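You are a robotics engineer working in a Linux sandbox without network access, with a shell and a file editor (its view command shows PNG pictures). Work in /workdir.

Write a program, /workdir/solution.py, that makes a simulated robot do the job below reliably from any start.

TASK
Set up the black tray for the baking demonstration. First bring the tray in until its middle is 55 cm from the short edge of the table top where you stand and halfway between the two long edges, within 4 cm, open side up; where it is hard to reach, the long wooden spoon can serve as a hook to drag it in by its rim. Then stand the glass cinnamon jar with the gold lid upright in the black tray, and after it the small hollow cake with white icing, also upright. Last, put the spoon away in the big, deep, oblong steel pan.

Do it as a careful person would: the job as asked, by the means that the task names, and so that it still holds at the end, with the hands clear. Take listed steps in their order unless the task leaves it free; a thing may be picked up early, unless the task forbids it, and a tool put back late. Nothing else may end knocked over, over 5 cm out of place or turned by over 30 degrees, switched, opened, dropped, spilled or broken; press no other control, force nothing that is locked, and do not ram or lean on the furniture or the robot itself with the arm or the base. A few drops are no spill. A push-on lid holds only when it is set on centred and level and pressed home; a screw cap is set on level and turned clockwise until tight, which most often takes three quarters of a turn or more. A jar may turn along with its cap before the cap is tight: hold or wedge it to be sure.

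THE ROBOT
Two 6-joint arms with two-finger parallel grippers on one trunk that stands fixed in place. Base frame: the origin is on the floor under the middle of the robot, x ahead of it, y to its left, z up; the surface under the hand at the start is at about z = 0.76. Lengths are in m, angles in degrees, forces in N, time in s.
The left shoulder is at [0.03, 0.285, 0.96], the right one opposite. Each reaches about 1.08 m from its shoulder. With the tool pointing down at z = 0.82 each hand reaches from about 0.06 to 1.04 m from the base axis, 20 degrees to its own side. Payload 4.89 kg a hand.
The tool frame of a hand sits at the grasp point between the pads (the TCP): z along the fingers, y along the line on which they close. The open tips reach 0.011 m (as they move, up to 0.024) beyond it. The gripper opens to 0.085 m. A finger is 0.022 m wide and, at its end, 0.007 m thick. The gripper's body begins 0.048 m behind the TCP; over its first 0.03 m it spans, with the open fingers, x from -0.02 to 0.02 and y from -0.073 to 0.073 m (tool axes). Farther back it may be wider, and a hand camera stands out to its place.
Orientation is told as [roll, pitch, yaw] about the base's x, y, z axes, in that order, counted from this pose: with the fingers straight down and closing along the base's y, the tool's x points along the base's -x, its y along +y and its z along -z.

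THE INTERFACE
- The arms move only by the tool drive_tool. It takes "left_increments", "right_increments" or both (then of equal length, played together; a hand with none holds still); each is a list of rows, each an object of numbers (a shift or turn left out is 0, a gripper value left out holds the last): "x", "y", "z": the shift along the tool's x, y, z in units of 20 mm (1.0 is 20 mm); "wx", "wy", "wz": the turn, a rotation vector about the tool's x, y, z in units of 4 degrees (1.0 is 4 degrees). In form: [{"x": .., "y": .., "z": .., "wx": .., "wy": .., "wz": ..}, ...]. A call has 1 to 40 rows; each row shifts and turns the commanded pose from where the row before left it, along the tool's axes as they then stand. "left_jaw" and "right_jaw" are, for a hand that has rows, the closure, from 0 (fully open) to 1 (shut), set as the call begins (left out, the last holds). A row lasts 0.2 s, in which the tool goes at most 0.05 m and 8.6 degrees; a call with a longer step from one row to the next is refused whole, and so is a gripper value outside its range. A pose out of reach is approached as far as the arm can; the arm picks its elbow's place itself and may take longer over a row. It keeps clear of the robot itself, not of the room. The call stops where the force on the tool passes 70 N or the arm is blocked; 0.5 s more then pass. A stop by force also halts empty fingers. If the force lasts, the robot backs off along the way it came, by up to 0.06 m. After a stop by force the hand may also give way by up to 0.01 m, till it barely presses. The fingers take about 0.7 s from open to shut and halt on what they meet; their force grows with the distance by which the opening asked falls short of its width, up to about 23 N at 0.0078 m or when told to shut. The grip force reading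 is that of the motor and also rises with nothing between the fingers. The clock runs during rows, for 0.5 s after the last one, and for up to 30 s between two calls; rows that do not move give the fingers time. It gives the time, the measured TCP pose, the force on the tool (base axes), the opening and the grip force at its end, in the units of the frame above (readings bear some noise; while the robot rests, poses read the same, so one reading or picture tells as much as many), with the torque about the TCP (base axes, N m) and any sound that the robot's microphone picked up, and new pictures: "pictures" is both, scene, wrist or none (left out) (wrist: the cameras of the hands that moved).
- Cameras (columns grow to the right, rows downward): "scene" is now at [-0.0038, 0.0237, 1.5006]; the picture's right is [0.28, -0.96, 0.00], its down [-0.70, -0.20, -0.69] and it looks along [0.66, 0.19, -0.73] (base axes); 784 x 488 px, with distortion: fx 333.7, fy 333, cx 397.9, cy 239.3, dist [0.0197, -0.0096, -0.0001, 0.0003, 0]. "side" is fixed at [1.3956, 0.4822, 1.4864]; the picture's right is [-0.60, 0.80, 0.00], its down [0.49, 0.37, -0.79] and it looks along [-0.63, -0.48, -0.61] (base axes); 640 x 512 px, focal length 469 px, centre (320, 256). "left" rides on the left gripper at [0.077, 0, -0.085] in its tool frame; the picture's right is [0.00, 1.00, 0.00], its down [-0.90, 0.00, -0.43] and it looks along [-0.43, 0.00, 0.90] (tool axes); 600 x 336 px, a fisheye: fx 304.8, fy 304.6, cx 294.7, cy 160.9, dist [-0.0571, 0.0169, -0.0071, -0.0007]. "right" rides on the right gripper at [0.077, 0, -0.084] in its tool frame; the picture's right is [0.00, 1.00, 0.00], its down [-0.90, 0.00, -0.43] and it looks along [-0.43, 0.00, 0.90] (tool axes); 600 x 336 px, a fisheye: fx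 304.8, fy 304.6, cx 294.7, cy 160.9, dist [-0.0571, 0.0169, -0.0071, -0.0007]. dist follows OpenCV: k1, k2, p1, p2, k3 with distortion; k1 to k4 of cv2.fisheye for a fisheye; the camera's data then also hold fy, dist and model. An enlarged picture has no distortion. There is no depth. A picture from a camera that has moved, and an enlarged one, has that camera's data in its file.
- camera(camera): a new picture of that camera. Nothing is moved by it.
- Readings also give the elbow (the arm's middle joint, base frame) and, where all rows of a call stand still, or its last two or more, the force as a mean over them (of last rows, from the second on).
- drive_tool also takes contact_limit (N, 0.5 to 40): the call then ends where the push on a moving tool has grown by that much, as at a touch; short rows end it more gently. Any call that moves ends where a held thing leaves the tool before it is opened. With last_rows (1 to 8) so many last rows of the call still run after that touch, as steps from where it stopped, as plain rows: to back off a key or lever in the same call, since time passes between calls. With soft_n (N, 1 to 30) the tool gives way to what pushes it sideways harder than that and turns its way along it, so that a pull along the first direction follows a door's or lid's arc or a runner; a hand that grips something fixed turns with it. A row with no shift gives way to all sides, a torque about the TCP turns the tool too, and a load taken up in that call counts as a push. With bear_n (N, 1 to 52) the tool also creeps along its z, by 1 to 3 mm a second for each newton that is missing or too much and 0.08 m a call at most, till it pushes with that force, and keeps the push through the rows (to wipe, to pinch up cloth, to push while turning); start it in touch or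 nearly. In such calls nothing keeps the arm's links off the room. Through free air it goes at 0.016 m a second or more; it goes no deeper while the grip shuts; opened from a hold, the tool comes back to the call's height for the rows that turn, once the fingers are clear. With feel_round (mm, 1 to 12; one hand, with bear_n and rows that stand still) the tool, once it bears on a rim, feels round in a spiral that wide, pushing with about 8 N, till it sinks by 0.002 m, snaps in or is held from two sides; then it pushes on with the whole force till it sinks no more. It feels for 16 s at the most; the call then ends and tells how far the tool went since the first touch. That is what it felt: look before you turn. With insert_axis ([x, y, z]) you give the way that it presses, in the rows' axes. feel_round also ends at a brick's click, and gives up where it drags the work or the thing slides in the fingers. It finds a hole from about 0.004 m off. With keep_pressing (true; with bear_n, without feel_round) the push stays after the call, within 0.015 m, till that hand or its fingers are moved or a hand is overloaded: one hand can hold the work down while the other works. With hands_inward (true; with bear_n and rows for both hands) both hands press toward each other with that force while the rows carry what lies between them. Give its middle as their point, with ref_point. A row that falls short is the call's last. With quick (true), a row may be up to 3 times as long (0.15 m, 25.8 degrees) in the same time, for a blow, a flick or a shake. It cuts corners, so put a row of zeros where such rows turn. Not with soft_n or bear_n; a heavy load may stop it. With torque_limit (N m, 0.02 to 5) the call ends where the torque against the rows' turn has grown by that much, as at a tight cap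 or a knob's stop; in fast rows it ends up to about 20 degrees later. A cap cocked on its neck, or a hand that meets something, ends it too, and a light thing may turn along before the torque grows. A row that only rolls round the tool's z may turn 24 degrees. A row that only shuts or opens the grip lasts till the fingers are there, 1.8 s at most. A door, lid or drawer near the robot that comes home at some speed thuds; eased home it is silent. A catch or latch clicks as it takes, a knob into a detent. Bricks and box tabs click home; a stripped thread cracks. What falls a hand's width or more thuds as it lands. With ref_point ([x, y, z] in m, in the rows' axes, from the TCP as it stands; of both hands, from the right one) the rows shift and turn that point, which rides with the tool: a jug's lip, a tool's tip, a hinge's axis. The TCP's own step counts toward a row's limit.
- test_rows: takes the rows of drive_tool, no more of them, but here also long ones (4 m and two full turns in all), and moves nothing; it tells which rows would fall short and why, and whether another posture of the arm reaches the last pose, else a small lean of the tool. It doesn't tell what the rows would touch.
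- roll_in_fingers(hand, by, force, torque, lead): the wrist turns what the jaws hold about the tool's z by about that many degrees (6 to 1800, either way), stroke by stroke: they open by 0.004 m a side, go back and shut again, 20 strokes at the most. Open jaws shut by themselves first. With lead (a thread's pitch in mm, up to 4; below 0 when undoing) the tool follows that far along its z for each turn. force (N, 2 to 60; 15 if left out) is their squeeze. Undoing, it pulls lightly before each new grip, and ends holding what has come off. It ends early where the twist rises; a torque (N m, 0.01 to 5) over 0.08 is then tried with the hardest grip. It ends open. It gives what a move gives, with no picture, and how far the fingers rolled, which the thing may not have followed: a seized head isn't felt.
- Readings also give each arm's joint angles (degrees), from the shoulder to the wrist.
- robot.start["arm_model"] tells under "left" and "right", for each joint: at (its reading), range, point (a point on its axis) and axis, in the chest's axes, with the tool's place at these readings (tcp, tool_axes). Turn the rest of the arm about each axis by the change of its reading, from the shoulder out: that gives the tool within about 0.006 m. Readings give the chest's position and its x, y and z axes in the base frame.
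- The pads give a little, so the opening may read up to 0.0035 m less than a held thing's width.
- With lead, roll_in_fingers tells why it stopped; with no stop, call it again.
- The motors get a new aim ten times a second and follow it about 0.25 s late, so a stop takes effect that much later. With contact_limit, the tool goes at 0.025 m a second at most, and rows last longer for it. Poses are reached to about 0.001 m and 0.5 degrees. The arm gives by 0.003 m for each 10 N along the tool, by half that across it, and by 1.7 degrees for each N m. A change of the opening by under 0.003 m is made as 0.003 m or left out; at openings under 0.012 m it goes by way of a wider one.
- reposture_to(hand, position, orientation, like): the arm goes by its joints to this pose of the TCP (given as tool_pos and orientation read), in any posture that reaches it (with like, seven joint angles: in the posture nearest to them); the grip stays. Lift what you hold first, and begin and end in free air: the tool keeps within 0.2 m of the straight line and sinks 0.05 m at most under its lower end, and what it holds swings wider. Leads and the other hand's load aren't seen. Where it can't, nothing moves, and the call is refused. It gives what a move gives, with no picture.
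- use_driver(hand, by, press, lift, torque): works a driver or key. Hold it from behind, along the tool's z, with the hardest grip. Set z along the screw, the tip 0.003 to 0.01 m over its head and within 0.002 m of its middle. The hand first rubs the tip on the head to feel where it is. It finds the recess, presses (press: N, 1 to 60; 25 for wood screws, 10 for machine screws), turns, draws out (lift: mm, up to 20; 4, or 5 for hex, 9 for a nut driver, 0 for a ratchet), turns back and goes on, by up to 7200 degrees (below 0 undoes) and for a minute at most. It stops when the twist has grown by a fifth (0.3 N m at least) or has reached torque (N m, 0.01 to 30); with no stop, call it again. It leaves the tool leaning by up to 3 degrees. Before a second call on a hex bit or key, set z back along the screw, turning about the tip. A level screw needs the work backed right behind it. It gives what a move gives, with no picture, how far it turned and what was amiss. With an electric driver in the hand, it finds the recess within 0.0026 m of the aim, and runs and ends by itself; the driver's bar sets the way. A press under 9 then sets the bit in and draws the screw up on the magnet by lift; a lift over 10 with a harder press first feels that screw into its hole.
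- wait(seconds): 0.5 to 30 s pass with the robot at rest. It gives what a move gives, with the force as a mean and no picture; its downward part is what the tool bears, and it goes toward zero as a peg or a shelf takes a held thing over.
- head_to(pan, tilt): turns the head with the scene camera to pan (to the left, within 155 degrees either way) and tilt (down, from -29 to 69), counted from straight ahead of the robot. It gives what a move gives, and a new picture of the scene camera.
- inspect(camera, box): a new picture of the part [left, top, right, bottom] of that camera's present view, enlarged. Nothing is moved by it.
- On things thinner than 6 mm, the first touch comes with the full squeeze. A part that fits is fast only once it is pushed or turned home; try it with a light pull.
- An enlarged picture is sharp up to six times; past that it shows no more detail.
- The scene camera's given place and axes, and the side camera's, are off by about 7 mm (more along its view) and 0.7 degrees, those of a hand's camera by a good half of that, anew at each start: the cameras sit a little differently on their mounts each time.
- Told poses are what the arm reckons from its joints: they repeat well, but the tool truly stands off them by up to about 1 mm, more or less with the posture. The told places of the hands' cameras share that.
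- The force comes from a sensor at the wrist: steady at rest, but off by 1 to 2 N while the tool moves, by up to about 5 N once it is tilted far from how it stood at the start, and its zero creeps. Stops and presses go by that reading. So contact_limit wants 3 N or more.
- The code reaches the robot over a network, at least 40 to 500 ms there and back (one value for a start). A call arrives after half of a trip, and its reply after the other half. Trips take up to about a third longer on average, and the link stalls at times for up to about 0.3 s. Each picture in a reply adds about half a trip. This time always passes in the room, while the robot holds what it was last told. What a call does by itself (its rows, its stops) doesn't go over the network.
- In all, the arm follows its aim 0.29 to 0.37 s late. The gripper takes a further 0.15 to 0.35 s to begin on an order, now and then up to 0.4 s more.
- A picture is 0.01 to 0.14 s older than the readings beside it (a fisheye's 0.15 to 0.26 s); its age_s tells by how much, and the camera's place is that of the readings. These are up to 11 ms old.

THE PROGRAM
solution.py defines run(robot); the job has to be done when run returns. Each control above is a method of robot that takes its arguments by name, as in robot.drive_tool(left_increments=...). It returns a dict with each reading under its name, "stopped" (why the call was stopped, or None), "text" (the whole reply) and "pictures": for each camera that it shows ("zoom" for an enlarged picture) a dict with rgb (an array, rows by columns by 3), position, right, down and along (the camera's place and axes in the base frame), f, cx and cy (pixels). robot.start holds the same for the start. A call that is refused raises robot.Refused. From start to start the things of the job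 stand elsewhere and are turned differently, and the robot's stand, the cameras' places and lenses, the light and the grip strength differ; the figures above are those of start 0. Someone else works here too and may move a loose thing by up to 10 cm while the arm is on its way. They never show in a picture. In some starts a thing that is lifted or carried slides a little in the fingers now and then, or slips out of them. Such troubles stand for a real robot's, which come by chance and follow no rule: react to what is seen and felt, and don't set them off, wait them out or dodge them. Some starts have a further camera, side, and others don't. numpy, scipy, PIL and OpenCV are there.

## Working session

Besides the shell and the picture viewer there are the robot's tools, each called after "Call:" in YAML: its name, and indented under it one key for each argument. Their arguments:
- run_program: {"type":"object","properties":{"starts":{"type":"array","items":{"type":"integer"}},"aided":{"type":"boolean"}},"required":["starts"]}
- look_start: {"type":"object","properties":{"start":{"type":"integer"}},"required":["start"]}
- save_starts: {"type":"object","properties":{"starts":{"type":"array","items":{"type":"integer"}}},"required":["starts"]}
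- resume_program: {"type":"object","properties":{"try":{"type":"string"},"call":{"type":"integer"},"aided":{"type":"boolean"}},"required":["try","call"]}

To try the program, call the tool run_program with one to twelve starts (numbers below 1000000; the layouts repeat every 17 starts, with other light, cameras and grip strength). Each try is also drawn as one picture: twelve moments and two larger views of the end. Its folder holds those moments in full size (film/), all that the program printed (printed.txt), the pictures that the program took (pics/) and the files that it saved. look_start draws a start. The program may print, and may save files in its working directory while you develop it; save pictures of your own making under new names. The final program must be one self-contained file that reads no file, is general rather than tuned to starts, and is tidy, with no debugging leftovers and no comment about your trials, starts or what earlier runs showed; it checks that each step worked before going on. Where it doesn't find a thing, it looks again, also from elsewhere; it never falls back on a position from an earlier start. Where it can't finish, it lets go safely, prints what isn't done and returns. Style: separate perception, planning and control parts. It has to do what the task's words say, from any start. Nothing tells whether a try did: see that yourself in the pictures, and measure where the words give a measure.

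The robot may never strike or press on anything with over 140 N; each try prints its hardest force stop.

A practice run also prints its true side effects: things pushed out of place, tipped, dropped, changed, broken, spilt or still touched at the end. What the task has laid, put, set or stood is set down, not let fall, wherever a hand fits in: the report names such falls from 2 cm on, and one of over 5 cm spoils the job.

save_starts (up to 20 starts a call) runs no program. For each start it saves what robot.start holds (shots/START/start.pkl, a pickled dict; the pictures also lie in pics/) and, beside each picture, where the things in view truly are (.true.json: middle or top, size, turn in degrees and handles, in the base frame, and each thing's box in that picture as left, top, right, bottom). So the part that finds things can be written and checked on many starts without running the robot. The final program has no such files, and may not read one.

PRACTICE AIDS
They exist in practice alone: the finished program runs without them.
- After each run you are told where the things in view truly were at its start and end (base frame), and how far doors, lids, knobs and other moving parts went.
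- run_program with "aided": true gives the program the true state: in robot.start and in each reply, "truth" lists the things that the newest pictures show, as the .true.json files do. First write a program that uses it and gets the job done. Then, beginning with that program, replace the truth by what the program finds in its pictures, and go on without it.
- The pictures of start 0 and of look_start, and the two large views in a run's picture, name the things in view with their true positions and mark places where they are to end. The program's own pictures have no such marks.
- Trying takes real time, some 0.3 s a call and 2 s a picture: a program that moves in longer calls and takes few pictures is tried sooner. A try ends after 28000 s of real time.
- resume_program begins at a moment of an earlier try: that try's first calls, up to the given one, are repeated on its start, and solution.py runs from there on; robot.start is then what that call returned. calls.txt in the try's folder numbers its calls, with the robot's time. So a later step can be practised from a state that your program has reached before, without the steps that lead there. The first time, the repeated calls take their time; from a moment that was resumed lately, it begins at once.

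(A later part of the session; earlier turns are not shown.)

```bash
cd /workdir && cat dev/base.py dev/planning.py
```

```text
"""Set up the black tray for the baking demonstration.

The tray is drawn in by its rim, the cinnamon jar and the iced cake are stood in it,
and the wooden spoon is laid in the deep steel pan.

Parts: geometry, perception (pictures to poses), planning (poses to paths),
control (paths to robot calls) and the job itself. Lengths are in m and angles in degrees.
A pose is a 4 x 4 matrix in the base frame.
"""
from collections import namedtuple
from contextlib import suppress
from functools import partial
from itertools import combinations, islice, product

import cv2
import numpy as np
from scipy.optimize import least_squares
from scipy.spatial.transform import Rotation

# ======================================================================================
# The things and their geometry
# ======================================================================================

TABLE_Z = 0.76
TABLE_WIDTH = 0.66
TRAY_GOAL = 0.55            # from the near short edge, on the table's middle line
UP = np.array([0.0, 0.0, 1.0])

# Each thing is a rounded rectangle drawn up along its z; its origin is the middle of its foot.
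# 'floor' is the height of the inner floor of a thing that is open at the top.
Shape = namedtuple("Shape", "length width height corner floor")
SHAPES = {
    "tray": Shape(0.297, 0.217, 0.060, 0.012, 0.004),
    "jar": Shape(0.064, 0.064, 0.095, 0.032, None),
    "cake": Shape(0.058, 0.058, 0.085, 0.029, None),
    "spoon": Shape(0.299, 0.048, 0.016, 0.020, None),     # its x points to the bowl
    "pan": Shape(0.259, 0.194, 0.104, 0.006, 0.007),
    "tub": Shape(0.130, 0.130, 0.069, 0.030, None),
}
WALL = 0.004


def make_pose(position, axes=np.eye(3)):
    position, axes = np.asarray(position, float), np.asarray(axes, float)
    pose = np.zeros(np.broadcast_shapes(position.shape[:-1], axes.shape[:-2]) + (4, 4))
    pose[..., :3, :3], pose[..., :3, 3], pose[..., 3, 3] = axes, position, 1.0
    return pose


def direction(heading):
    heading = np.radians(heading)
    return np.stack([np.cos(heading), np.sin(heading), np.zeros_like(heading)], -1)


def level_pose(x, y, z=TABLE_Z, yaw=0.0):
    """The pose of something that stands upright."""
    yaw = np.asarray(yaw, float)
    ahead = direction(yaw)
    axes = np.stack([ahead, direction(yaw + 90), np.broadcast_to(UP, ahead.shape)], -1)
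    return make_pose(np.stack(np.broadcast_arrays(x, y, z), -1), axes)


def tool_pose(position, heading, tilt):
    """Fingers closing level and across the heading, leaning towards it by tilt from straight down."""
    heading, tilt = np.broadcast_arrays(np.asarray(heading, float), np.radians(tilt))
    z = np.sin(tilt)[..., None] * direction(heading) - np.cos(tilt)[..., None] * UP
    y = direction(heading + 90)
    return make_pose(position, np.stack([np.cross(y, z), y, z], -1))


def inverse(pose):
    axes = np.swapaxes(pose[..., :3, :3], -1, -2)
    return make_pose(-np.einsum("...ij,...j->...i", axes, pose[..., :3, 3]), axes)


def apply(pose, points):
    """Points (..., n, 3) given in the pose's frame, in the base frame."""
    return np.asarray(points, float) @ np.swapaxes(pose[..., :3, :3], -1, -2) + pose[..., None, :3, 3]


def shifted(pose, shift):
    return make_pose(pose[..., :3, 3] + shift, pose[..., :3, :3])


def backed(pose, distance):
    """A tool pose drawn back along its fingers."""
    return shifted(pose, -distance * pose[..., :3, 2])


def place_of(pose):
    return pose[..., :3, 3]


def middle_of(name, pose):
    return place_of(pose) + pose[..., :3, 2] * SHAPES[name].height / 2


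def yaw_of(pose):
    return np.degrees(np.arctan2(pose[..., 1, 0], pose[..., 0, 0]))


def is_upright(pose):
    return pose[2, 2] > 0.95


def wrap(angle, period=360.0):
    return (angle + period / 2) % period - period / 2


def gap(a, b):
    """The level distance between two poses."""
    return float(np.linalg.norm(place_of(a)[:2] - place_of(b)[:2]))


def turn_between(a, b):
    """The rotation vector, in a's axes and in radians, that turns pose a into pose b."""
    return Rotation.from_matrix(a[:3, :3].T @ b[:3, :3]).as_rotvec()


def between(a, b, fractions):
    """Poses on the straight way from a to b."""
    fractions = np.asarray(fractions, float)[:, None]
    turns = Rotation.from_rotvec(fractions * turn_between(a, b)).as_matrix()
    return make_pose(place_of(a) + fractions * (place_of(b) - place_of(a)), a[:3, :3] @ turns)


def grid(*axes):
    """All combinations of the given values, as one flat array per axis."""
    return [a.ravel() for a in np.meshgrid(*axes, indexing="ij")]


def outline_distance(shape, xy):
    """Signed distance of points from a shape's outline, seen along its z."""
    q = np.abs(xy) - np.array([shape.length, shape.width]) / 2 + shape.corner
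    return np.linalg.norm(np.maximum(q, 0), axis=-1) + np.minimum(q.max(-1), 0) - shape.corner


def outline(shape, z, spacing=0.01, inset=0.0):
    """Points round a shape's outline at a height, and their outward normals, in its own frame."""
    half = np.array([shape.length, shape.width]) / 2 - shape.corner
    radius = shape.corner - inset
    corners = [half * signs for signs in ((1, 1), (-1, 1), (-1, -1), (1, -1))]
    centres, headings = [], []
    for k, corner in enumerate(corners):
        n = max(1, round(abs(radius) * np.pi / 2 / spacing))
        centres += [corner] * n
        headings += list(90 * k + 90 * (np.arange(n) + 0.5) / n)
        side = corners[(k + 1) % 4] - corner
        n = round(np.linalg.norm(side) / spacing)
        centres += [corner + side * (i + 0.5) / n for i in range(n)]
        headings += [90 * k + 90] * n
    normals = direction(np.array(headings, float))
    return np.column_stack([centres, np.full(len(centres), z)]) + radius * normals, normals


# ======================================================================================
# Planning
# ======================================================================================

OPEN = 0.085                # the widest opening of the fingers
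OPENINGS = {"tray": 0.044, "jar": OPEN, "cake": OPEN, "spoon": 0.03}     # with which each thing is approached
APPROACH = 0.10             # how far back from a grip the hand waits and looks
CAMERA_IN_TOOL = np.array([0.077, 0.0, -0.085])
CAMERA_LOOKS = np.array([-0.43, 0.0, 0.903])
LEAST_ROOM = 0.004          # no plan passes closer than this to anything
AMPLE_ROOM = 0.03


def hand_spheres(opening):
    """Spheres (x, y, z, radius in the tool frame) that cover wrist, gripper and hand camera."""
    spheres = [(0, 0, z, 0.047) for z in (-0.27, -0.23, -0.19, -0.15)]
    spheres += [(0, 0, -0.118, 0.042), (0, 0, -0.09, 0.036), (0, 0, -0.068, 0.02)]
    spheres += [(0.08, 0, -0.095, 0.028), (0.05, 0, -0.115, 0.025)]
    for side in (-1, 1):
        pad = opening / 2 + 0.005
        spheres += [(0, side * pad, z, 0.009) for z in (0.008, -0.008)]
        spheres += [(0, side * (pad + 0.007), -0.026, 0.012), (0, side * (0.024 + 0.3 * opening), -0.046, 0.016),
                    (0, side * (0.04 + 0.18 * opening), -0.066, 0.02), (0, side * 0.035, -0.088, 0.024)]
    return np.array(spheres)


def cover_points(name):
    """Points on a thing's surface, in its own frame, for keeping it clear of others."""
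    shape = SHAPES[name]
    return np.vstack([outline(shape, z, 0.02)[0] for z in (0.0, shape.height / 2, shape.height)])


def distance_to(name, pose, points):
    """Signed distance of points from a thing; an open thing counts with its walls only."""
    shape = SHAPES[name]
    local = (points - place_of(pose)) @ pose[:3, :3]
    across = outline_distance(shape, local[..., :2])
    if shape.floor:
        across = np.abs(across + WALL / 2) - WALL / 2
    along = np.abs(local[..., 2] - shape.height / 2) - shape.height / 2
    return np.hypot(np.maximum(across, 0), np.maximum(along, 0)) + np.minimum(np.maximum(across, along), 0)


def room_from(things, points, radii=0.0):
    """The least free room between spheres (..., n, 3) and the given things."""
    room = np.full(points.shape[:-2], np.inf)
    for name, pose in things.items():
        room = np.minimum(room, (distance_to(name, pose, points) - radii).min(-1))
    return room


def without(things, *names):
    return {name: pose for name, pose in things.items() if name not in names}


class Arm:
    """Kinematics of one arm. The left one is worked out as the mirror image of a right one."""

    JOINTS = [0, 1, 3, 4, 5, 6]     # those of the seven readings that move

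    def __init__(self, side, start):
        model = start["arm_model"][side]
        self.side = side
        self.mirror = np.array([1.0, -1.0 if side == "left" else 1.0, 1.0])
        points = (np.array(model["point"]) + start["chest position"]) * self.mirror
        tcp = (np.array(model["tcp"]) + start["chest position"]) * self.mirror
        across = direction(model["at"][0] + 90.0)
        in_plane = points - np.outer(points @ across, across)
        self.base = points[0]
        self.upper = np.linalg.norm(in_plane[3] - in_plane[1])
        self.fore = np.linalg.norm(in_plane[4] - in_plane[3])
        self.wrist = abs((points[6] - points[5]) @ (np.array(model["axis"][5]) * self.mirror))
        self.upper_offset = (points[1] - self.base) @ across
        self.wrist_offset = (points[5] - self.base) @ across
        self.hand = (tcp - points[5]) @ (np.array(model["tool_axes"][2]) * self.mirror)
        self.limits = np.array(model["range"])[self.JOINTS] + [8.0, -8.0]
        self.limits[2, 0] = 6.0             # the elbow may come nearly straight
        self.limits[4] = 25.0, 155.0        # away from the wrist's singular postures

    def _links(self, joints):
        """Sideways axis, elbow, end of the forearm and wrist axis (mirrored frame)."""
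        q = np.radians(joints)
        ahead, across = direction(joints[..., 0]), direction(joints[..., 0] + 90)

        def leaning(angle):
            return np.sin(angle)[..., None] * ahead + np.cos(angle)[..., None] * UP

        elbow = self.base + self.upper * leaning(q[..., 1])
        forearm_end = elbow + self.fore * leaning(q[..., 1] + q[..., 2])
        return across, elbow, forearm_end, leaning(q[..., 1] + q[..., 2] - q[..., 3] + np.pi / 2)

    def pose_at(self, joints):
        across, _, forearm_end, axis = self._links(joints)
        swing, roll = np.radians(joints[..., 4:5] - 90), np.radians(joints[..., 5:6])
        z = np.cos(swing) * np.cross(across, axis) - np.sin(swing) * across
        x = -np.cos(roll) * axis - np.sin(roll) * np.cross(z, axis)
        tcp = forearm_end + self.wrist_offset * across + self.wrist * axis + self.hand * z
        x, z = x * self.mirror, z * self.mirror
        return make_pose(tcp * self.mirror, np.stack([x, np.cross(z, x), z], -1))

    def joints_for(self, poses):
        """Joint angles with the elbow up; a pose out of reach gets a straight elbow, beyond its limit."""
        x, z = poses[..., :3, 0] * self.mirror, poses[..., :3, 2] * self.mirror
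        centre = place_of(poses) * self.mirror - self.hand * z - self.base
        radius = np.maximum(np.hypot(centre[..., 0], centre[..., 1]), self.wrist_offset)
        heading = np.degrees(np.arctan2(centre[..., 1], centre[..., 0]) - np.arcsin(self.wrist_offset / radius))
        ahead, across = direction(heading), direction(heading + 90)
        swing = -np.arcsin(np.clip((z * across).sum(-1), -1, 1))
        lean = np.arctan2((z * ahead).sum(-1), -z[..., 2])
        axis = np.cos(lean)[..., None] * ahead + np.sin(lean)[..., None] * UP
        end = centre - self.wrist * axis
        out, up = (end * ahead).sum(-1), end[..., 2]
        cosine = (out ** 2 + up ** 2 - self.upper ** 2 - self.fore ** 2) / (2 * self.upper * self.fore)
        elbow = np.arccos(np.clip(cosine, -1, 1))
        shoulder = np.arctan2(out, up) - np.arctan2(self.fore * np.sin(elbow), self.upper + self.fore * np.cos(elbow))
        roll = np.arctan2(-(x * np.cross(z, axis)).sum(-1), -(x * axis).sum(-1))
        angles = np.degrees([shoulder, elbow, shoulder + elbow + lean, swing + np.pi / 2, roll])
        return np.stack([heading, *angles], -1)

    def spheres(self, joints, poses, opening):
        """Centres and radii of spheres that cover the arm from the elbow on."""
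        across, elbow, end, axis = self._links(joints)
        links = [(elbow + k * self.upper_offset * across, 0.065) for k in (0.0, 0.5, 1.0)]
        links += [(elbow + k * (end - elbow), 0.05) for k in np.linspace(0.15, 1.0, 8)]
        links += [(end + k * self.wrist_offset * across, 0.05) for k in (-0.15, 0.35, 0.7)]
        links += [(end + self.wrist_offset * across + k * axis, 0.05) for k in (-0.025, 0.02, 0.06)]
        hand = hand_spheres(opening)
        centres = np.stack([centre for centre, _ in links], -2) * self.mirror
        return (np.concatenate([centres, apply(poses, hand[:, :3])], -2),
                np.concatenate([[radius for _, radius in links], hand[:, 3]]))

    def merit(self, paths, things, opening):
        """How good each path (..., steps, 4, 4) is: 0 at best, minus infinity where it can't be done."""
        joints = self.joints_for(paths)
        slack = np.minimum(joints - self.limits[:, 0], self.limits[:, 1] - joints).min(-2)
        jump = np.abs(np.diff(joints, axis=-2)).max((-1, -2), initial=0.0)
        possible = (slack.min(-1) > 0) & (jump < 60)
        merit = np.full(possible.shape, -np.inf)
        centres, radii = self.spheres(joints[possible], paths[possible], opening)
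        bulky = radii > 0.01                # the finger tips alone may come down to the table
        over_table = (centres[..., bulky, 2] - radii[bulky]).min(-1) - TABLE_Z
        room = np.minimum(room_from(things, centres, radii), over_table).min(-1)
        cramped = np.maximum(1 - room / AMPLE_ROOM, 0) ** 2
        strained = (np.maximum(1 - slack[possible] / [10, 10, 20, 10, 15, 10], 0) ** 2).sum(-1)
        merit[possible] = np.where(room > LEAST_ROOM, -3 * cramped - strained, -np.inf)
        return merit

    def rest_pose(self):
        """High at the arm's own side, out of the head camera's view of the table."""
        return self.pose_at(np.array([-28.0, -15.0, 100.0, 85.0, 90.0, 0.0]))

    def free_way(self, start, goal, things, opening):
        """Legs (arrays of poses) through free air, even in the joints; by a raised posture if need be."""
        first, last = self.joints_for(start), self.joints_for(goal)

        def raised(joints):
            return np.array([joints[0], min(joints[1], 15.0), 85.0, min(joints[1], 15.0) + 85.0, 90.0, joints[5]])

        def leg(a, b):
            return a + np.linspace(0, 1, 41)[:, None] * (b - a)

        def room(joints):
            centres, radii = self.spheres(joints, self.pose_at(joints), opening)
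            over_table = (centres[..., 2] - radii).min(-1) - TABLE_Z
            return np.minimum(room_from(things, centres, radii), over_table)

        wanted = min(AMPLE_ROOM, room(np.array([first, last])).min() - 0.002)
        ways = [[leg(first, last)], [leg(first, raised(first)), leg(raised(first), last)],
                [leg(first, raised(last)), leg(raised(last), last)],
                [leg(first, raised(first)), leg(raised(first), raised(last)), leg(raised(last), last)]]
        way = max(ways, key=lambda legs: min(wanted, *(room(joints).min() for joints in legs)))
        return [self.pose_at(joints) for joints in way]


def approach_path(grips):
    """Poses from the waiting place in to each grip."""
    return np.stack([backed(grips, d) for d in np.linspace(APPROACH, 0, 5)], -3)


def turned_about(pose, pivot, shift, angle, fractions):
    """The path of a pose that is turned about an upright axis through pivot while it is shifted."""
    fractions = np.asarray(fractions, float)
    moved = pivot + fractions[:, None] * shift
    return level_pose(*moved.T, fractions * angle) @ shifted(pose, -pivot)


def plan_view(arm, target, things, now, distance=0.30, heading=None):
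    """A tool pose from which the hand camera looks down on a point; returns (merit, pose)."""
    headings, tilts, ranges = grid(np.arange(-180, 180, 15.0), np.arange(-60, 31, 10.0),
                                   distance * np.array([0.85, 1.0, 1.2]))
    poses = tool_pose(np.zeros(3), headings, tilts)
    looks = poses[:, :3, :3] @ CAMERA_LOOKS
    poses = shifted(poses, target - ranges[:, None] * looks - poses[:, :3, :3] @ CAMERA_IN_TOOL)
    slant = np.degrees(np.arccos(-looks[:, 2]))
    merit = arm.merit(poses[:, None], things, OPEN) - (slant / 30) ** 2 - 3 * np.abs(ranges / distance - 1)
    merit -= np.abs(arm.joints_for(poses) - arm.joints_for(now)).max(-1) / 300
    if heading is not None:
        merit -= np.abs(wrap(headings - heading)) / 20
    best = np.argmax(merit)
    return merit[best], poses[best]


Plan = namedtuple("Plan", "merit side grip target")     # target: where the thing is to end


def best_of(plans):
    return max((plan for plan in plans if plan and np.isfinite(plan.merit)),
               key=lambda plan: plan.merit, default=None)


def likeness(grips, others):
    """How nearly each grip is one of the others, from 0 to 1 for each."""
    return sum(np.exp(-(np.linalg.norm(place_of(grips) - place_of(other), axis=-1) / 0.015) ** 2
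                      - 4 * ((grips - other)[:, :3, :3] ** 2).sum((1, 2))) for other in others)


def drag_path(tool, tray, target, steps=9):
    """The tool's path that slides the tray to the target pose."""
    return turned_about(tool, place_of(tray), place_of(target) - place_of(tray),
                        wrap(yaw_of(target) - yaw_of(tray)), np.linspace(0, 1, steps))


def rim_grips(tray):
    """Pinches of the tray's wall, and what each one costs."""
    shape = SHAPES["tray"]
    walls, along, flips, tilts = grid(np.arange(4), [-0.7, -0.35, 0.0, 0.35, 0.7], [0, 180],
                                      [-50.0, -35.0, -18.0, 0.0, 18.0, 35.0])
    out = np.where(walls % 2, shape.width, shape.length) / 2 - WALL / 2
    along = along * np.where(walls % 2, shape.length, shape.width) / 2
    places = direction(90.0 * walls) * out[:, None] + direction(90.0 * walls + 90) * along[:, None]
    places[:, 2] = shape.height - 0.02 + np.abs(tilts) / 4000
    return tray @ tool_pose(places, 90.0 * walls + 90 + flips, tilts), np.abs(tilts) / 40 + np.abs(along) * 12


def plan_drag(arm, things, blocked, goal, riders):
    """Where to pinch the tray and how it is to stand at the goal point."""
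    tray, others = things["tray"], without(things, "tray", *riders)
    grips, cost = rim_grips(tray)
    reach = arm.merit(approach_path(grips), things, OPENINGS["tray"]) - cost - 3 * likeness(grips, blocked)
    plans = []
    for turn in (0, -15, 15, -30, 30, -45, 45):
        target = level_pose(goal[0], goal[1], tray[2, 3], yaw_of(tray) + turn)
        room = room_from(others, apply(drag_path(tray, tray, target)[1:], cover_points("tray")))
        if room.min() < min(LEAST_ROOM, room_from(others, apply(tray, cover_points("tray")))):
            continue
        paths = drag_path(np.eye(4), tray, target) @ grips[:, None]
        paths = np.concatenate([paths, backed(paths[:, -1:], 0.06)], 1)
        merit = reach + arm.merit(paths, others, OPENINGS["tray"]) - abs(turn) / 30
        merit -= 3 * max(1 - room[-1] / 0.05, 0) ** 2 + 3 * max(1 - room.min() / AMPLE_ROOM, 0) ** 2
        best = np.argmax(merit)
        plans.append(Plan(merit[best], arm.side, grips[best], target))
    return best_of(plans)


def body_grips(name, pose):
    """Grips across a jar or cake that stands or lies, and what each one costs."""
    height = SHAPES[name].height
    if is_upright(pose):
        headings, tilts, short = grid(np.arange(-180, 180, 7.5), [-66, -62, -58, -54, -48, -40, -28, -15, 0, 15, 28],
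                                      [0.0, 0.008])
        places = place_of(pose) + (height - 0.028) * UP
        places = places - (short * np.sign(tilts))[:, None] * direction(headings)
        return tool_pose(places, headings, tilts), np.abs(tilts) / 50 + short * 150
    to_foot = np.degrees(np.arctan2(-pose[1, 2], -pose[0, 2]))
    flips, tilts = grid([1, -1], [25.0, 35.0, 45.0, 55.0])
    place = place_of(pose) + pose[:3, 2] * height * 0.62 + 0.003 * UP
    return tool_pose(place, to_foot + 90 * (1 - flips), tilts * flips), np.abs(tilts - 40) / 30


def spoon_grips(spoon):
    """Pinches of the handle near the spoon's balance point, with the hand camera towards the bowl."""
    along, tilts = grid([-0.05, -0.03, -0.01, 0.012, 0.03], [-30.0, -15.0, 0.0, 15.0])
    grips = tool_pose(along[:, None] * direction(0.0), 180.0, tilts)
    lowest = 0.024 * np.cos(np.radians(tilts)) + 0.011 * np.abs(np.sin(np.radians(tilts)))
    return spoon @ shifted(grips, (lowest + 0.0015)[:, None] * UP), np.abs(tilts) / 15 + np.abs(along - 0.012) * 20


def tray_spots(tray):
    """Upright poses on the tray's floor, well away from its walls, and what each one costs."""
    x, y, yaws = grid([-0.08, -0.06, 0.06, 0.08], [-0.035, 0.0, 0.035], np.arange(-180, 180, 15.0))
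    return tray @ level_pose(x, y, SHAPES["tray"].floor, yaws), np.abs(y) * 8 + (np.abs(x) - 0.06) * 10


def pan_spots(pan):
    """The spoon fits flat in the pan only from corner to corner."""
    yaws = np.array([35.5, -35.5, 144.5, -144.5])
    return pan @ level_pose(0.0, 0.0, SHAPES["pan"].floor, yaws), np.zeros(len(yaws))


def carry_legs(name, start, target, things):
    """A thing's way up, across and down: three arrays of its poses, no higher than they need be."""
    centre = make_pose([0, 0, SHAPES[name].height / 2])
    points = cover_points(name)
    for lift in np.arange(0.085, 0.17, 0.02):
        level = TABLE_Z + lift + SHAPES[name].height / 2
        a, b = (shifted(pose @ centre, (level - middle_of(name, pose)[2]) * UP) for pose in (start, target))
        across = between(a, b, np.linspace(0, 1, 17)) @ inverse(centre)
        if room_from(things, apply(across, points)).min() > 0.02:
            break
    steps = np.linspace(0, 1, 5)
    return between(start, across[0], steps), across, between(across[-1], target, steps)


def plan_set_down(arm, name, held, tool, spots, things):
    """The best spot for a thing whose pose in the tool frame is held; returns (merit, spot)."""
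    poses, cost = spots
    others, to_tool, opening = without(things, name), inverse(held), OPENINGS[name]
    tools = poses @ to_tool
    descents = np.stack([shifted(tools, rise * UP) for rise in (0.09, 0.06, 0.03, 0.0)], 1)
    merit = arm.merit(descents, others, opening) - cost
    if name != "spoon":
        room = room_from(others, apply(poses, cover_points(name)))
        merit -= np.where(room > 0.012, 3 * np.maximum(1 - room / 0.04, 0) ** 2, np.inf)
    merit -= np.abs(arm.joints_for(tools) - arm.joints_for(tool)).max(-1) / 150
    best = -np.inf, None
    for i in np.argsort(-merit)[:6]:
        if merit[i] > best[0]:
            path = np.concatenate(carry_legs(name, tool @ held, poses[i], others)) @ to_tool
            total = merit[i] + arm.merit(path[None], others, opening)[0] / 2
            best = max(best, (total, poses[i]), key=lambda pair: pair[0])
    return best


def plan_transfer(arm, things, blocked, name, spots):
    """How to grip a thing so that it can be set down at one of the spots."""
    pose = things[name]
    grips, cost = spoon_grips(pose) if name == "spoon" else body_grips(name, pose)
    merit = arm.merit(approach_path(grips), without(things, name), OPENINGS[name]) - cost - 3 * likeness(grips, blocked)
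    merit -= np.abs(arm.joints_for(grips)[:, 5]) / 400
    best, tried = None, {}
    for i in np.argsort(-merit):
        if not merit[i] > (best.merit + 0.3 if best else -np.inf):
            break
        kind = round(grips[i, 2, 0], 2), arm.joints_for(grips[i])[5] > 0
        tried[kind] = tried.get(kind, 0) + 1
        if tried[kind] <= 3:
            after, spot = plan_set_down(arm, name, inverse(grips[i]) @ pose, grips[i], spots, things)
            best = best_of([best, Plan(merit[i] + after, arm.side, grips[i], spot)])
    return best
```

```bash
cd /workdir && cat /tmp/r5.py; cat dev/e7.py; ls runs | tail -30; python /tmp/r5.py 017 all | head -120
```

```text
import json,glob,sys,collections
A=collections.defaultdict(list)
for f in sorted(glob.glob(f'/workdir/runs/{sys.argv[1]}_*/out.json')):
    for i,r in enumerate(json.load(open(f))): A[r['s']].append((f.split('start')[1].split('/')[0],i,r))
for s in sorted(A):
    bad=[x for x in A[s] if any(q[2] for q in x[2]['seq'])]; hi=[x for x in A[s] if max(q[1] for q in x[2]['seq'])>6.5]
    import numpy as np
    fin=[x[2]['seq'][-2][1] for x in A[s]]
    print('strategy',s,'n',len(A[s]),'left',len(bad),'high',len(hi),'hold force',np.percentile(fin,[0,10,50,90,100]))
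    if len(sys.argv)>2:
        for st,i,r in (A[s] if sys.argv[2]=='all' else [x for x in A[s] if x in bad or x in hi]): print('  ',st,i,'tilt',r['tilt'],'rel',r['rel'],'z',r['z'],' '.join(f"{1000*w:.1f}/{g}{'!' if b else ''}" for w,g,b in r['seq']))

# ---- experiment: cake grips ----
import pickle, json
CFG
def run(robot):
    robot=Proxy(robot); sc=Scene(robot); hand=sc.hands[1]; out=[]
    rng=np.random.default_rng(int(abs(robot.start['right_tool_pos'][0])*1e5))
    def cake():
        t=robot.truth['mini iced cake']; return level_pose(t['centre'][0],t['centre'][1],TABLE_Z,t['yaw']),t
    N={'black tray':'tray','sealed cinnamon jar':'jar','mini iced cake':'cake','wooden spoon':'spoon','deep steel pan':'pan'}
    for k,n in N.items():
        t=robot.truth[k]; sc.things[n]=level_pose(t['centre'][0],t['centre'][1],TABLE_Z,t['yaw'])
    home=cake()[0]
    key=min(STRATS,key=lambda k:np.hypot(k[0]-home[0,3],k[1]-home[1,3])); depth,seq,tilts=STRATS[key]
    sc.hands[0].travel(sc.hands[0].arm.rest_pose(),sc.things,OPEN)
    last=None
    for cyc in range(CYCLES):
        pose,t=cake(); sc.things['cake']=pose
        if t['tilt']>10: print('tipped'); break
        H,T=grid(np.arange(-180,180,7.5),tilts)
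        grips=tool_pose(place_of(pose)+(0.085-depth)*UP+np.append(rng.normal(0,0.001,2),0),H,T)
        m=hand.arm.merit(approach_path(grips),without(sc.things,'cake'),OPEN)
        m[m<m.max()-1.0]=-np.inf
        if last is not None:
            dj=np.abs(hand.arm.joints_for(grips)-hand.arm.joints_for(hand.pose)).max(-1); m[dj>30]=-np.inf
        ok=np.where(m>-50)[0]
        if not len(ok): print('no grip'); break
        g=grips[rng.choice(ok)]
        if last is None: hand.travel(backed(g,0.07),sc.things,OPEN); hand.follow(g,0.06)
        else: hand.follow(g,BRISK)
        last=g
        rec=dict(s=str((depth,seq,tilts)),tilt=round(float(np.degrees(np.arccos(min(1,-g[2,2]))))),rel=round(float(wrap(np.degrees(np.arctan2(g[1,1],g[0,1]))-t['yaw']))),seq=[])
        def note(st): rec['seq'].append((hand.opening,hand.squeeze,bool(st and 'left the tool' in st)))
        load=Load(hand,'cake',pose); load.CAKE_OPENINGS=[o/1000 for o in seq]; n0=robot.n
        try:
            load.grasp(); note(None); rec['calls']=robot.n-n0
            tgt=level_pose(home[0,3],home[1,3],TABLE_Z+0.001,t['yaw'])
            up=shifted(load.pose,0.03*UP); load._move(up); note(hand.reading['stopped']); rec['z']=cake()[1]['centre'][2]
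            load._move([up@level_pose(0,0,0,12),shifted(up,[-0.06,0.0,0.0])@level_pose(0,0,0,-8),up]); note(hand.reading['stopped']); rec['z']=(rec['z'],cake()[1]['centre'][2],rec['calls'])
            load._move(shifted(tgt,0.002*UP),0.06); note(hand.reading['stopped'])
        except Trouble as e:
            print(cyc,e); rec.setdefault('z',0); note(None); note(None)
        hand._drive([{}],0.075)
        if hand.opening<0.07: hand._drive([{}],0.075)
        out.append(rec)
    json.dump(out,open('out.json','w'))
013_start55
013_start61
013_start62
013_start63
013_start64
013_start65
013_start66
013_start67
013_start68
013_start69
013_start70
014_start64
014_start68
014_start69
014_start70
015_start55
015_start57
015_start62
015_start64
015_start68
015_start70
016_start64
017_start52
017_start55
017_start57
017_start60
017_start61
017_start63
017_start64
017_start70
strategy (0.028, [53, 49.8, 46.6], [0, -15, -28, -40, 15, 28, 40, -48]) n 80 left 0 high 1 hold force [0.3  1.1  1.5  2.31 3.2 ]
   52 0 tilt 40 rel -97 z [0.834, 0.835, 4] 52.1/3.0 52.1/2.7 52.1/2.3 52.1/2.5
   52 1 tilt 40 rel -110 z [0.832, 0.833, 3] 54.0/2.4 53.7/1.9 53.7/1.9 53.7/1.6
   52 2 tilt 40 rel -140 z [0.834, 0.833, 3] 52.1/2.8 52.1/3.6 52.1/3.2 52.1/2.2
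   52 3 tilt 40 rel -118 z [0.833, 0.834, 3] 53.7/1.8 53.7/1.7 53.7/1.9 53.7/1.2
   52 4 tilt 40 rel -104 z [0.834, 0.833, 4] 53.7/1.7 53.7/1.9 53.7/1.5 53.7/1.3
   52 5 tilt 40 rel -120 z [0.834, 0.833, 10] 50.8/2.6 50.8/1.7 50.8/1.6 50.5/1.8
   52 6 tilt 40 rel -134 z [0.834, 0.833, 4] 53.7/1.5 53.7/1.4 53.7/1.2 53.7/1.1
   52 7 tilt 40 rel -131 z [0.834, 0.828, 3] 52.4/1.1 52.4/1.3 52.4/1.1 52.4/1.6
   52 8 tilt 40 rel -111 z [0.833, 0.833, 3] 51.6/2.4 51.6/2.2 51.6/2.4 51.6/2.3
   52 9 tilt 40 rel -95 z [0.833, 0.833, 3] 52.9/0.8 52.9/1.3 52.9/1.3 52.9/0.6
   55 0 tilt 0 rel -158 z [0.833, 0.834, 3] 53.6/2.3 53.6/1.3 53.6/1.4 53.6/1.3
   55 1 tilt 15 rel -151 z [0.833, 0.833, 4] 53.6/1.4 53.6/1.3 53.6/1.3 53.6/1.1
   55 2 tilt 15 rel -138 z [0.833, 0.833, 3] 52.8/2.8 52.8/1.6 52.8/2.4 52.8/1.5
   55 3 tilt 15 rel -142 z [0.833, 0.833, 3] 52.5/2.1 52.5/2.4 52.5/2.1 52.5/1.8
   55 4 tilt 28 rel -158 z [0.833, 0.833, 4] 53.6/1.6 54.1/1.6 53.6/1.1 53.6/1.2
   55 5 tilt 40 rel -176 z [0.834, 0.833, 4] 52.5/2.1 52.5/2.3 52.5/1.8 52.5/1.9
   55 6 tilt 48 rel 179 z [0.833, 0.833, 4] 53.6/2.5 53.3/1.5 53.3/1.8 53.3/1.7
   55 7 tilt 48 rel 165 z [0.832, 0.832, 3] 53.6/0.9 53.6/1.2 53.6/1.1 53.6/1.1
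   55 8 tilt 48 rel 179 z [0.833, 0.833, 3] 52.5/2.1 52.5/2.3 52.5/2.4 52.5/2.4
   55 9 tilt 48 rel -166 z [0.832, 0.833, 3] 53.6/0.8 53.6/1.3 53.6/1.2 53.6/1.2
   57 0 tilt 15 rel -6 z [0.834, 0.833, 3] 53.9/1.9 53.9/1.4 53.9/1.6 53.9/1.7
   57 1 tilt 0 rel -29 z [0.833, 0.833, 3] 53.6/1.9 53.6/1.9 53.6/2.0 53.6/2.1
   57 2 tilt 15 rel -20 z [0.834, 0.833, 4] 53.1/1.2 53.1/1.5 53.6/2.1 53.6/1.1
   57 3 tilt 40 rel -48 z [0.832, 0.833, 4] 53.1/1.7 53.1/0.9 53.6/1.6 53.1/1.3
   57 4 tilt 40 rel -58 z [0.833, 0.832, 3] 53.9/1.7 53.9/1.7 53.6/1.5 53.6/1.2
   57 5 tilt 48 rel -72 z [0.833, 0.833, 3] 53.6/2.3 53.6/2.0 53.6/2.1 53.6/1.3
   57 6 tilt 40 rel -48 z [0.833, 0.833, 3] 53.6/1.5 53.6/1.2 53.6/1.5 53.6/1.7
   57 7 tilt 28 rel -36 z [0.834, 0.834, 4] 53.6/1.6 53.6/2.4 53.6/1.8 53.6/1.6
   57 8 tilt 48 rel -61 z [0.833, 0.833, 7] 50.5/1.9 50.5/2.4 50.5/2.0 50.5/2.3
   57 9 tilt 48 rel -62 z [0.833, 0.834, 3] 53.6/1.4 53.6/1.5 53.6/1.4 53.6/2.0
   60 0 tilt 40 rel 14 z [0.834, 0.834, 3] 53.6/1.6 53.6/1.6 53.6/1.4 53.6/1.1
   60 1 tilt 28 rel 0 z [0.833, 0.834, 3] 53.2/2.1 53.2/2.6 53.2/2.3 53.2/2.7
   60 2 tilt 28 rel 16 z [0.835, 0.833, 3] 53.6/1.9 53.6/2.2 53.6/1.9 53.6/2.7
   60 3 tilt 28 rel 0 z [0.834, 0.833, 3] 52.8/2.6 52.8/2.1 52.8/2.9 52.8/2.1
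   60 4 tilt 40 rel 12 z [0.834, 0.835, 3] 52.2/1.5 52.2/2.0 52.2/1.3 52.2/1.2
   60 5 tilt 40 rel 48 z [0.835, 0.834, 3] 53.2/1.0 53.6/1.6 53.2/1.2 53.2/1.3
   60 6 tilt 28 rel 31 z [0.835, 0.834, 5] 53.6/2.3 53.6/2.3 53.6/1.9 53.6/1.7
   60 7 tilt 28 rel 4 z [0.834, 0.834, 3] 52.2/3.5 52.2/2.6 52.2/2.7 52.2/3.6
   60 8 tilt 28 rel 4 z [0.834, 0.833, 4] 50.8/1.9 50.8/2.6 50.8/2.1 50.8/1.6
   60 9 tilt 40 rel 9 z [0.834, 0.834, 3] 51.4/1.2 51.4/1.1 51.4/1.6 51.4/0.9
   61 0 tilt 40 rel 172 z [0.806, 0.807, 3] 51.5/4.0 53.2/1.1 53.2/1.3 53.2/1.6
   61 1 tilt 40 rel 148 z [0.833, 0.834, 4] 53.5/1.1 53.5/1.4 53.5/1.3 53.5/1.4
   61 2 tilt 40 rel 170 z [0.832, 0.832, 3] 52.4/1.4 52.4/1.4 52.4/1.1 52.4/1.1
   61 3 tilt 40 rel -172 z [0.834, 0.833, 8] 48.4/3.5 48.4/3.3 48.4/3.2 48.4/3.4
   61 4 tilt 28 rel 173 z [0.833, 0.833, 4] 54.0/1.1 54.0/0.8 54.0/1.3 54.0/1.3
   61 5 tilt 28 rel 144 z [0.833, 0.833, 3] 53.2/1.9 53.2/0.9 53.2/1.1 53.2/1.6
   61 6 tilt 40 rel 121 z [0.834, 0.833, 3] 52.1/1.9 51.5/1.4 51.5/1.6 51.5/1.8
   61 7 tilt 28 rel 132 z [0.833, 0.834, 3] 52.4/1.6 52.4/1.5 52.4/1.6 52.4/1.1
   61 8 tilt 40 rel 116 z [0.834, 0.833, 4] 54.0/1.5 54.0/1.5 54.0/1.1 54.0/0.9
   61 9 tilt 28 rel 142 z [0.833, 0.834, 3] 53.2/1.7 53.2/1.4 53.2/1.4 53.2/1.6
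   63 0 tilt 40 rel 140 z [0.832, 0.832, 3] 53.6/2.9 53.6/2.1 53.6/2.0 53.6/2.0
   63 1 tilt 40 rel 110 z [0.803, 0.803, 4] 54.4/2.2 54.1/2.1 54.1/2.0 53.1/9.2
   63 2 tilt 40 rel 118 z [0.832, 0.832, 4] 54.1/1.4 54.1/1.5 54.1/1.6 54.1/1.6
   63 3 tilt 40 rel 126 z [0.832, 0.833, 3] 53.6/1.8 53.1/0.6 53.1/1.1 53.1/1.1
   63 4 tilt 40 rel 112 z [0.831, 0.832, 3] 54.4/2.6 54.4/1.1 54.4/2.2 54.4/2.1
   63 5 tilt 40 rel 126 z [0.832, 0.831, 3] 54.1/1.8 53.6/1.4 53.6/1.1 53.6/0.8
   63 6 tilt 40 rel 149 z [0.832, 0.832, 5] 54.1/1.9 54.1/1.7 54.1/1.7 54.1/1.6
   63 7 tilt 40 rel 128 z [0.83, 0.83, 3] 53.6/0.8 53.6/1.5 53.6/1.3 53.6/1.1
   63 8 tilt 40 rel 119 z [0.832, 0.833, 5] 53.6/1.9 53.6/1.4 53.6/1.1 53.6/1.7
   63 9 tilt 40 rel 151 z [0.832, 0.833, 4] 53.1/2.2 53.1/1.4 53.1/1.8 53.1/1.6
   64 0 tilt 0 rel -20 z [0.832, 0.833, 3] 51.3/2.6 51.3/1.8 51.3/2.3 51.3/2.2
   64 1 tilt 15 rel -19 z [0.833, 0.833, 4] 53.9/1.1 53.9/1.1 53.9/1.0 53.9/0.6
   64 2 tilt 28 rel -33 z [0.833, 0.834, 3] 53.6/2.0 53.6/2.0 53.6/2.5 53.6/2.1
   64 3 tilt 28 rel -48 z [0.833, 0.833, 4] 53.9/0.7 53.9/1.3 53.9/1.3 53.9/1.1
   64 4 tilt 28 rel -44 z [0.833, 0.833, 3] 53.6/1.8 53.6/2.0 53.6/1.5 53.6/1.7
   64 5 tilt 40 rel -46 z [0.833, 0.834, 4] 53.6/1.3 53.6/0.8 53.6/1.4 53.6/0.9
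   64 6 tilt 28 rel -66 z [0.834, 0.833, 4] 53.6/1.4 53.6/1.3 53.6/1.9 53.6/1.6
   64 7 tilt 28 rel -72 z [0.833, 0.834, 5] 53.6/1.1 53.6/1.3 53.6/1.3 53.6/0.8
   64 8 tilt 28 rel -88 z [0.833, 0.834, 3] 52.8/1.5 52.8/1.2 52.8/1.4 52.8/1.9
   64 9 tilt 40 rel -58 z [0.833, 0.833, 4] 52.5/1.4 52.5/1.0 52.5/1.2 52.5/1.0
   70 0 tilt 48 rel 38 z [0.834, 0.832, 3] 54.0/2.5 54.0/2.1 54.0/2.0 54.0/2.0
   70 1 tilt 28 rel 32 z [0.834, 0.833, 4] 53.2/1.2 53.2/1.7 53.2/0.9 53.2/1.7
   70 2 tilt 28 rel 48 z 0.833 53.6/1.1 53.6/0.8 53.6/0.3 53.6/0.3
   70 3 tilt 15 rel 28 z [0.834, 0.835, 4] 52.4/1.8 52.4/1.4 52.4/1.2 52.4/1.1
   70 4 tilt 28 rel 42 z [0.833, 0.834, 3] 53.6/1.3 53.6/1.3 53.6/1.3 53.6/1.7
   70 5 tilt 40 rel 34 z [0.834, 0.834, 4] 53.6/1.1 53.6/1.5 53.6/1.3 53.6/1.2
   70 6 tilt 28 rel 57 z [0.833, 0.828, 3] 52.4/1.9 52.1/0.3 52.4/1.3 52.1/1.5
   70 7 tilt 28 rel 60 z [0.833, 0.806, 3] 53.6/1.1 53.2/1.3 53.2/0.7 53.2/1.3
   70 8 tilt 15 rel 38 z [0.833, 0.833, 4] 53.6/1.4 53.6/1.3 53.6/1.2 53.6/0.8
   70 9 tilt 40 rel 29 z [0.834, 0.831, 3] 53.2/1.1 53.2/1.3 52.8/0.6 52.8/0.6
```

```bash
cd /workdir && head -c 5000 runs/017_start61/log.txt; echo; echo ------; sed -n 1,200p dev/proxy.py
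```

```text
  [1] drive_tool {left: 11, left_jaw: 0.0} t=2.9 p=[0.458, 0.4808, 1.1628] w=0.0851 g=0.1 F=[0.2, 0.2, 0.1]
  [2] drive_tool {right: 16, right_jaw: 0.0} t=6.8 p=[1.027, -0.3077, 0.8713] w=0.0851 g=0.0 F=[1.2, -1.4, 0.4]
  [3] drive_tool {right: 7} t=8.8 p=[1.0683, -0.2902, 0.8161] w=0.0851 g=0.1 F=[1.1, -1.6, 0.6]
  [4] drive_tool {right: 1, right_jaw: 0.376} t=10.3 p=[1.0681, -0.2898, 0.8168] w=0.0512 g=3.8 F=[1.0, 0.0, 1.0]
  [5] drive_tool {right: 3} t=11.6 p=[1.0681, -0.2899, 0.8168] w=0.0515 g=4.4 F=[1.0, 0.5, 1.7]
  [6] drive_tool {right: 3} t=12.9 p=[1.0681, -0.29, 0.8168] w=0.0515 g=4.0 F=[1.1, 0.2, 1.5]
  [7] drive_tool {right: 3} t=13.8 p=[1.0682, -0.2905, 0.8425] w=0.054 g=0.4 F=[1.8, -1.9, 0.0] STOP stopped in row 3 (right hand): the held thing left the tool; the commanded pose is now the
  [8] drive_tool {right: 3} t=15.7 p=[1.0682, -0.2903, 0.8425] w=0.0549 g=7.2 F=[1.9, -1.6, -0.2]
  [9] drive_tool {right: 3} t=16.9 p=[1.0681, -0.2904, 0.8427] w=0.0535 g=1.3 F=[1.7, -1.7, 1.0]
  [10] drive_tool {right: 3} t=18.2 p=[1.0681, -0.2904, 0.8426] w=0.0535 g=1.9 F=[1.7, -1.6, 0.5]
  [11] drive_tool {right: 3} t=19.5 p=[1.0681, -0.2904, 0.8426] w=0.0535 g=1.2 F=[1.6, -1.4, 0.6]
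      truth mini iced cake [1.069, -0.289, 0.803] -> [1.069, -0.289, 0.806] yaw -51.0 -51.0 tilt 1
  [12] drive_tool {right: 2} t=20.6 p=[1.068, -0.2905, 0.8464] w=0.0532 g=1.1 F=[1.5, -1.5, -0.4]
  [13] drive_tool {right: 10} t=23.2 p=[1.0683, -0.2898, 0.8466] w=0.0532 g=1.3 F=[1.5, -2.0, 0.2]
      truth mini iced cake [1.069, -0.288, 0.807] -> [1.07, -0.287, 0.804] yaw -51.0 -50.0 tilt 0
  [14] drive_tool {right: 4} t=24.4 p=[1.0675, -0.2885, 0.8242] w=0.0535 g=2.8 F=[1.7, -1.6, 1.5] STOP stopped in row 4 (right hand): the held thing left the tool; the commanded pose is now the
  [15] drive_tool {right: 2} t=25.5 p=[1.0676, -0.2887, 0.8192] w=0.0532 g=1.6 F=[1.8, -1.4, 1.0]
  [16] drive_tool {right: 1, right_jaw: 0.118} t=26.7 p=[1.0676, -0.2887, 0.819] w=0.0753 g=0.1 F=[1.5, -1.5, 1.1]
  [17] drive_tool {right: 3} t=28.0 p=[1.0726, -0.287, 0.8175] w=0.0753 g=0.0 F=[1.7, -1.3, 1.1]
  [18] drive_tool {right: 1, right_jaw: 0.376} t=30.3 p=[1.0724, -0.2869, 0.8172] w=0.0535 g=1.2 F=[1.6, -1.5, 1.0] STOP stopped in row 1 (right hand): the held thing left the tool; the commanded pose is now the
  [19] drive_tool {right: 1, right_jaw: 0.376} t=31.1 p=[1.0725, -0.2868, 0.8173] w=0.0535 g=1.7 F=[1.7, -1.5, 0.5]
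  [20] drive_tool {right: 3} t=32.4 p=[1.0725, -0.2868, 0.8173] w=0.0535 g=1.5 F=[1.8, -1.5, 0.7]
  [21] drive_tool {right: 3} t=33.7 p=[1.0725, -0.2868, 0.8173] w=0.0535 g=1.1 F=[1.5, -1.5, 0.6]
      truth mini iced cake [1.072, -0.286, 0.804] -> [1.072, -0.286, 0.833] yaw -49.0 -49.0 tilt 1
  [22] drive_tool {right: 3} t=35.0 p=[1.0727, -0.2867, 0.8468] w=0.0535 g=1.4 F=[2.1, -1.3, 0.1]
  [23] drive_tool {right: 10} t=37.6 p=[1.0715, -0.2865, 0.8474] w=0.0535 g=1.3 F=[1.4, -1.3, 0.7]
      truth mini iced cake [1.071, -0.286, 0.834] -> [1.07, -0.289, 0.807] yaw -49.0 -49.0 tilt 1
  [24] drive_tool {right: 4} t=39.1 p=[1.07, -0.2897, 0.821] w=0.0535 g=0.7 F=[2.4, -1.1, 1.0]
  [25] drive_tool {right: 3} t=40.4 p=[1.07, -0.2896, 0.8212] w=0.0535 g=1.1 F=[2.4, -1.1, 1.0]
  [26] drive_tool {right: 3} t=41.6 p=[1.07, -0.2896, 0.8212] w=0.0535 g=1.4 F=[2.3, -1.0, 0.8]
      truth mini iced cake [1.07, -0.289, 0.807] -> [1.07, -0.29, 0.803] yaw -49.0 -50.0 tilt 2
  [27] drive_tool {right: 1, right_jaw: 0.118} t=43.1 p=[1.07, -0.2897, 0.8212] w=0.0756 g=0.0 F=[2.1, -1.2, 1.1]
  [28] drive_tool {right: 4} t=44.6 p=[1.0687, -0.2884, 0.817] w=0.0753 g=0.1 F=[1.9, -1.5, 0.4]
      truth mini iced cake [1.07, -0.29, 0.803] -> [1.07, -0.287, 0.803] yaw -50.0 -47.0 tilt 2
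  [29] drive_tool {right: 1, right_jaw: 0.376} t=46.0 p=[1.0687, -0.2885, 0.8171] w=0.0524 g=1.5 F=[1.6, -1.3, 0.6]
  [30] drive_tool {right: 3} t=47.3 p=[1.0687, -0.2885, 0.8171] w=0.0524 g=1.7 F=[2.0, -1.3, 0.6]
  [31] drive_tool {right: 3} t=48.6 p=[1.0687, -0.2885, 0.817] w=0.0524 g=1.4 F=[1.5, -1.2, 0.6]
      truth mini iced cake [1.07, -0.287, 0.803] -> [1.069, -0.288, 0.829] yaw -47.0 -46.0 tilt 1
  [32] drive_tool {right: 3} t=49.6 p=[1.0685, -0.2883, 0.8437] w=0.0524 g=1.6 F=[1.5, -1.5, -0.2] STOP stopped in row 3 (right hand): the held thing left the tool; the commanded pose is now the
      truth mini iced cake [1.069, -0.288, 0.829] -> [1.069, -0.287, 0.832] yaw -46.0 -46.0 tilt 1
  [33] drive_tool {right: 2} t=50.7 p=[1.0686, -0.2884, 0.8468] w=0.0524 g=1.4 F=[1.5, -1.1, -0.1]
  [34] drive_tool {right: 10} t=53.4 p=[1.0692, -0.288, 0.8474] w=0.0524 g=0.9 F=[1.6, -1.1, -0.2]
  [35] drive_tool {right: 3} t=54.6 p=[1.0692, -0.2882, 0.8471] w=0.0524 g=1.6 F=[1.2, -1.2, -0.1]
  [36] drive_tool {right: 3} t=55.9 p=[1.0692, -0.2882, 0.8471] w=0.0524 g=1.1 F=[1.7, -1.5, 0.1]
      truth mini iced cake [1.07, -0.288, 0.832] -> [1.069, -0.288, 0.805] yaw -46.0 -46.0 tilt 1
  [37] drive_tool {right: 4} t=57.4 p=[1.0678, -0.2893, 0.8204] w=0.0524 g=1.1 F=[1.5, -1.3, 0.
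------

class Proxy:
    """Development only: logs every call."""
    def __init__(s,robot):
        s._r=robot; s.start=robot.start; s.Refused=robot.Refused; s.f=open('log.txt','w'); s.n=0; s.last=robot.start; s.pics=0; s.truth={t['name']:t for t in robot.start.get('truth') or []}
    def __getattr__(s,name):
        fn=getattr(s._r,name)
        def call(**k):
            rep=fn(**k); s.n+=1; s.last=rep
            s.pics+=len(rep.get('pictures') or {})
            for t in rep.get('truth') or []:
                o=s.truth.get(t['name']); s.truth[t['name']]=t
                if o and 'centre' in t and np.linalg.norm(np.subtract(o['centre'],t['centre']))>0.003: print('      truth',t['name'],o['centre'],'->',t['centre'],'yaw',o['yaw'],t['yaw'],'tilt',t['tilt'],file=s.f)
            side='left' if 'left_increments' in k else 'right' if 'right_increments' in k else None
            args={a:(len(b) if 'incr' in a else round(b,3) if isinstance(b,float) else b) for a,b in k.items()}
            txt=f"  [{s.n}] {name} {args} t={rep.get('t')}"
            if side: txt+=f" p={rep[side+'_tool_pos']} w={rep[side+'_gripper_width']} g={rep[side+'_grasp_force']} F={rep[side+'_force']}"
            if rep.get('stopped'): txt+=' STOP '+rep['stopped'][:90]
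            extra=[l for l in rep['text'].split('\n') if not l.startswith(('left','right','t:','chest','head','stopped')) and name=='drive_tool']
            print(txt.replace("_increments","").replace("'",""),*extra,file=s.f,flush=True)
            return rep
        return call
```

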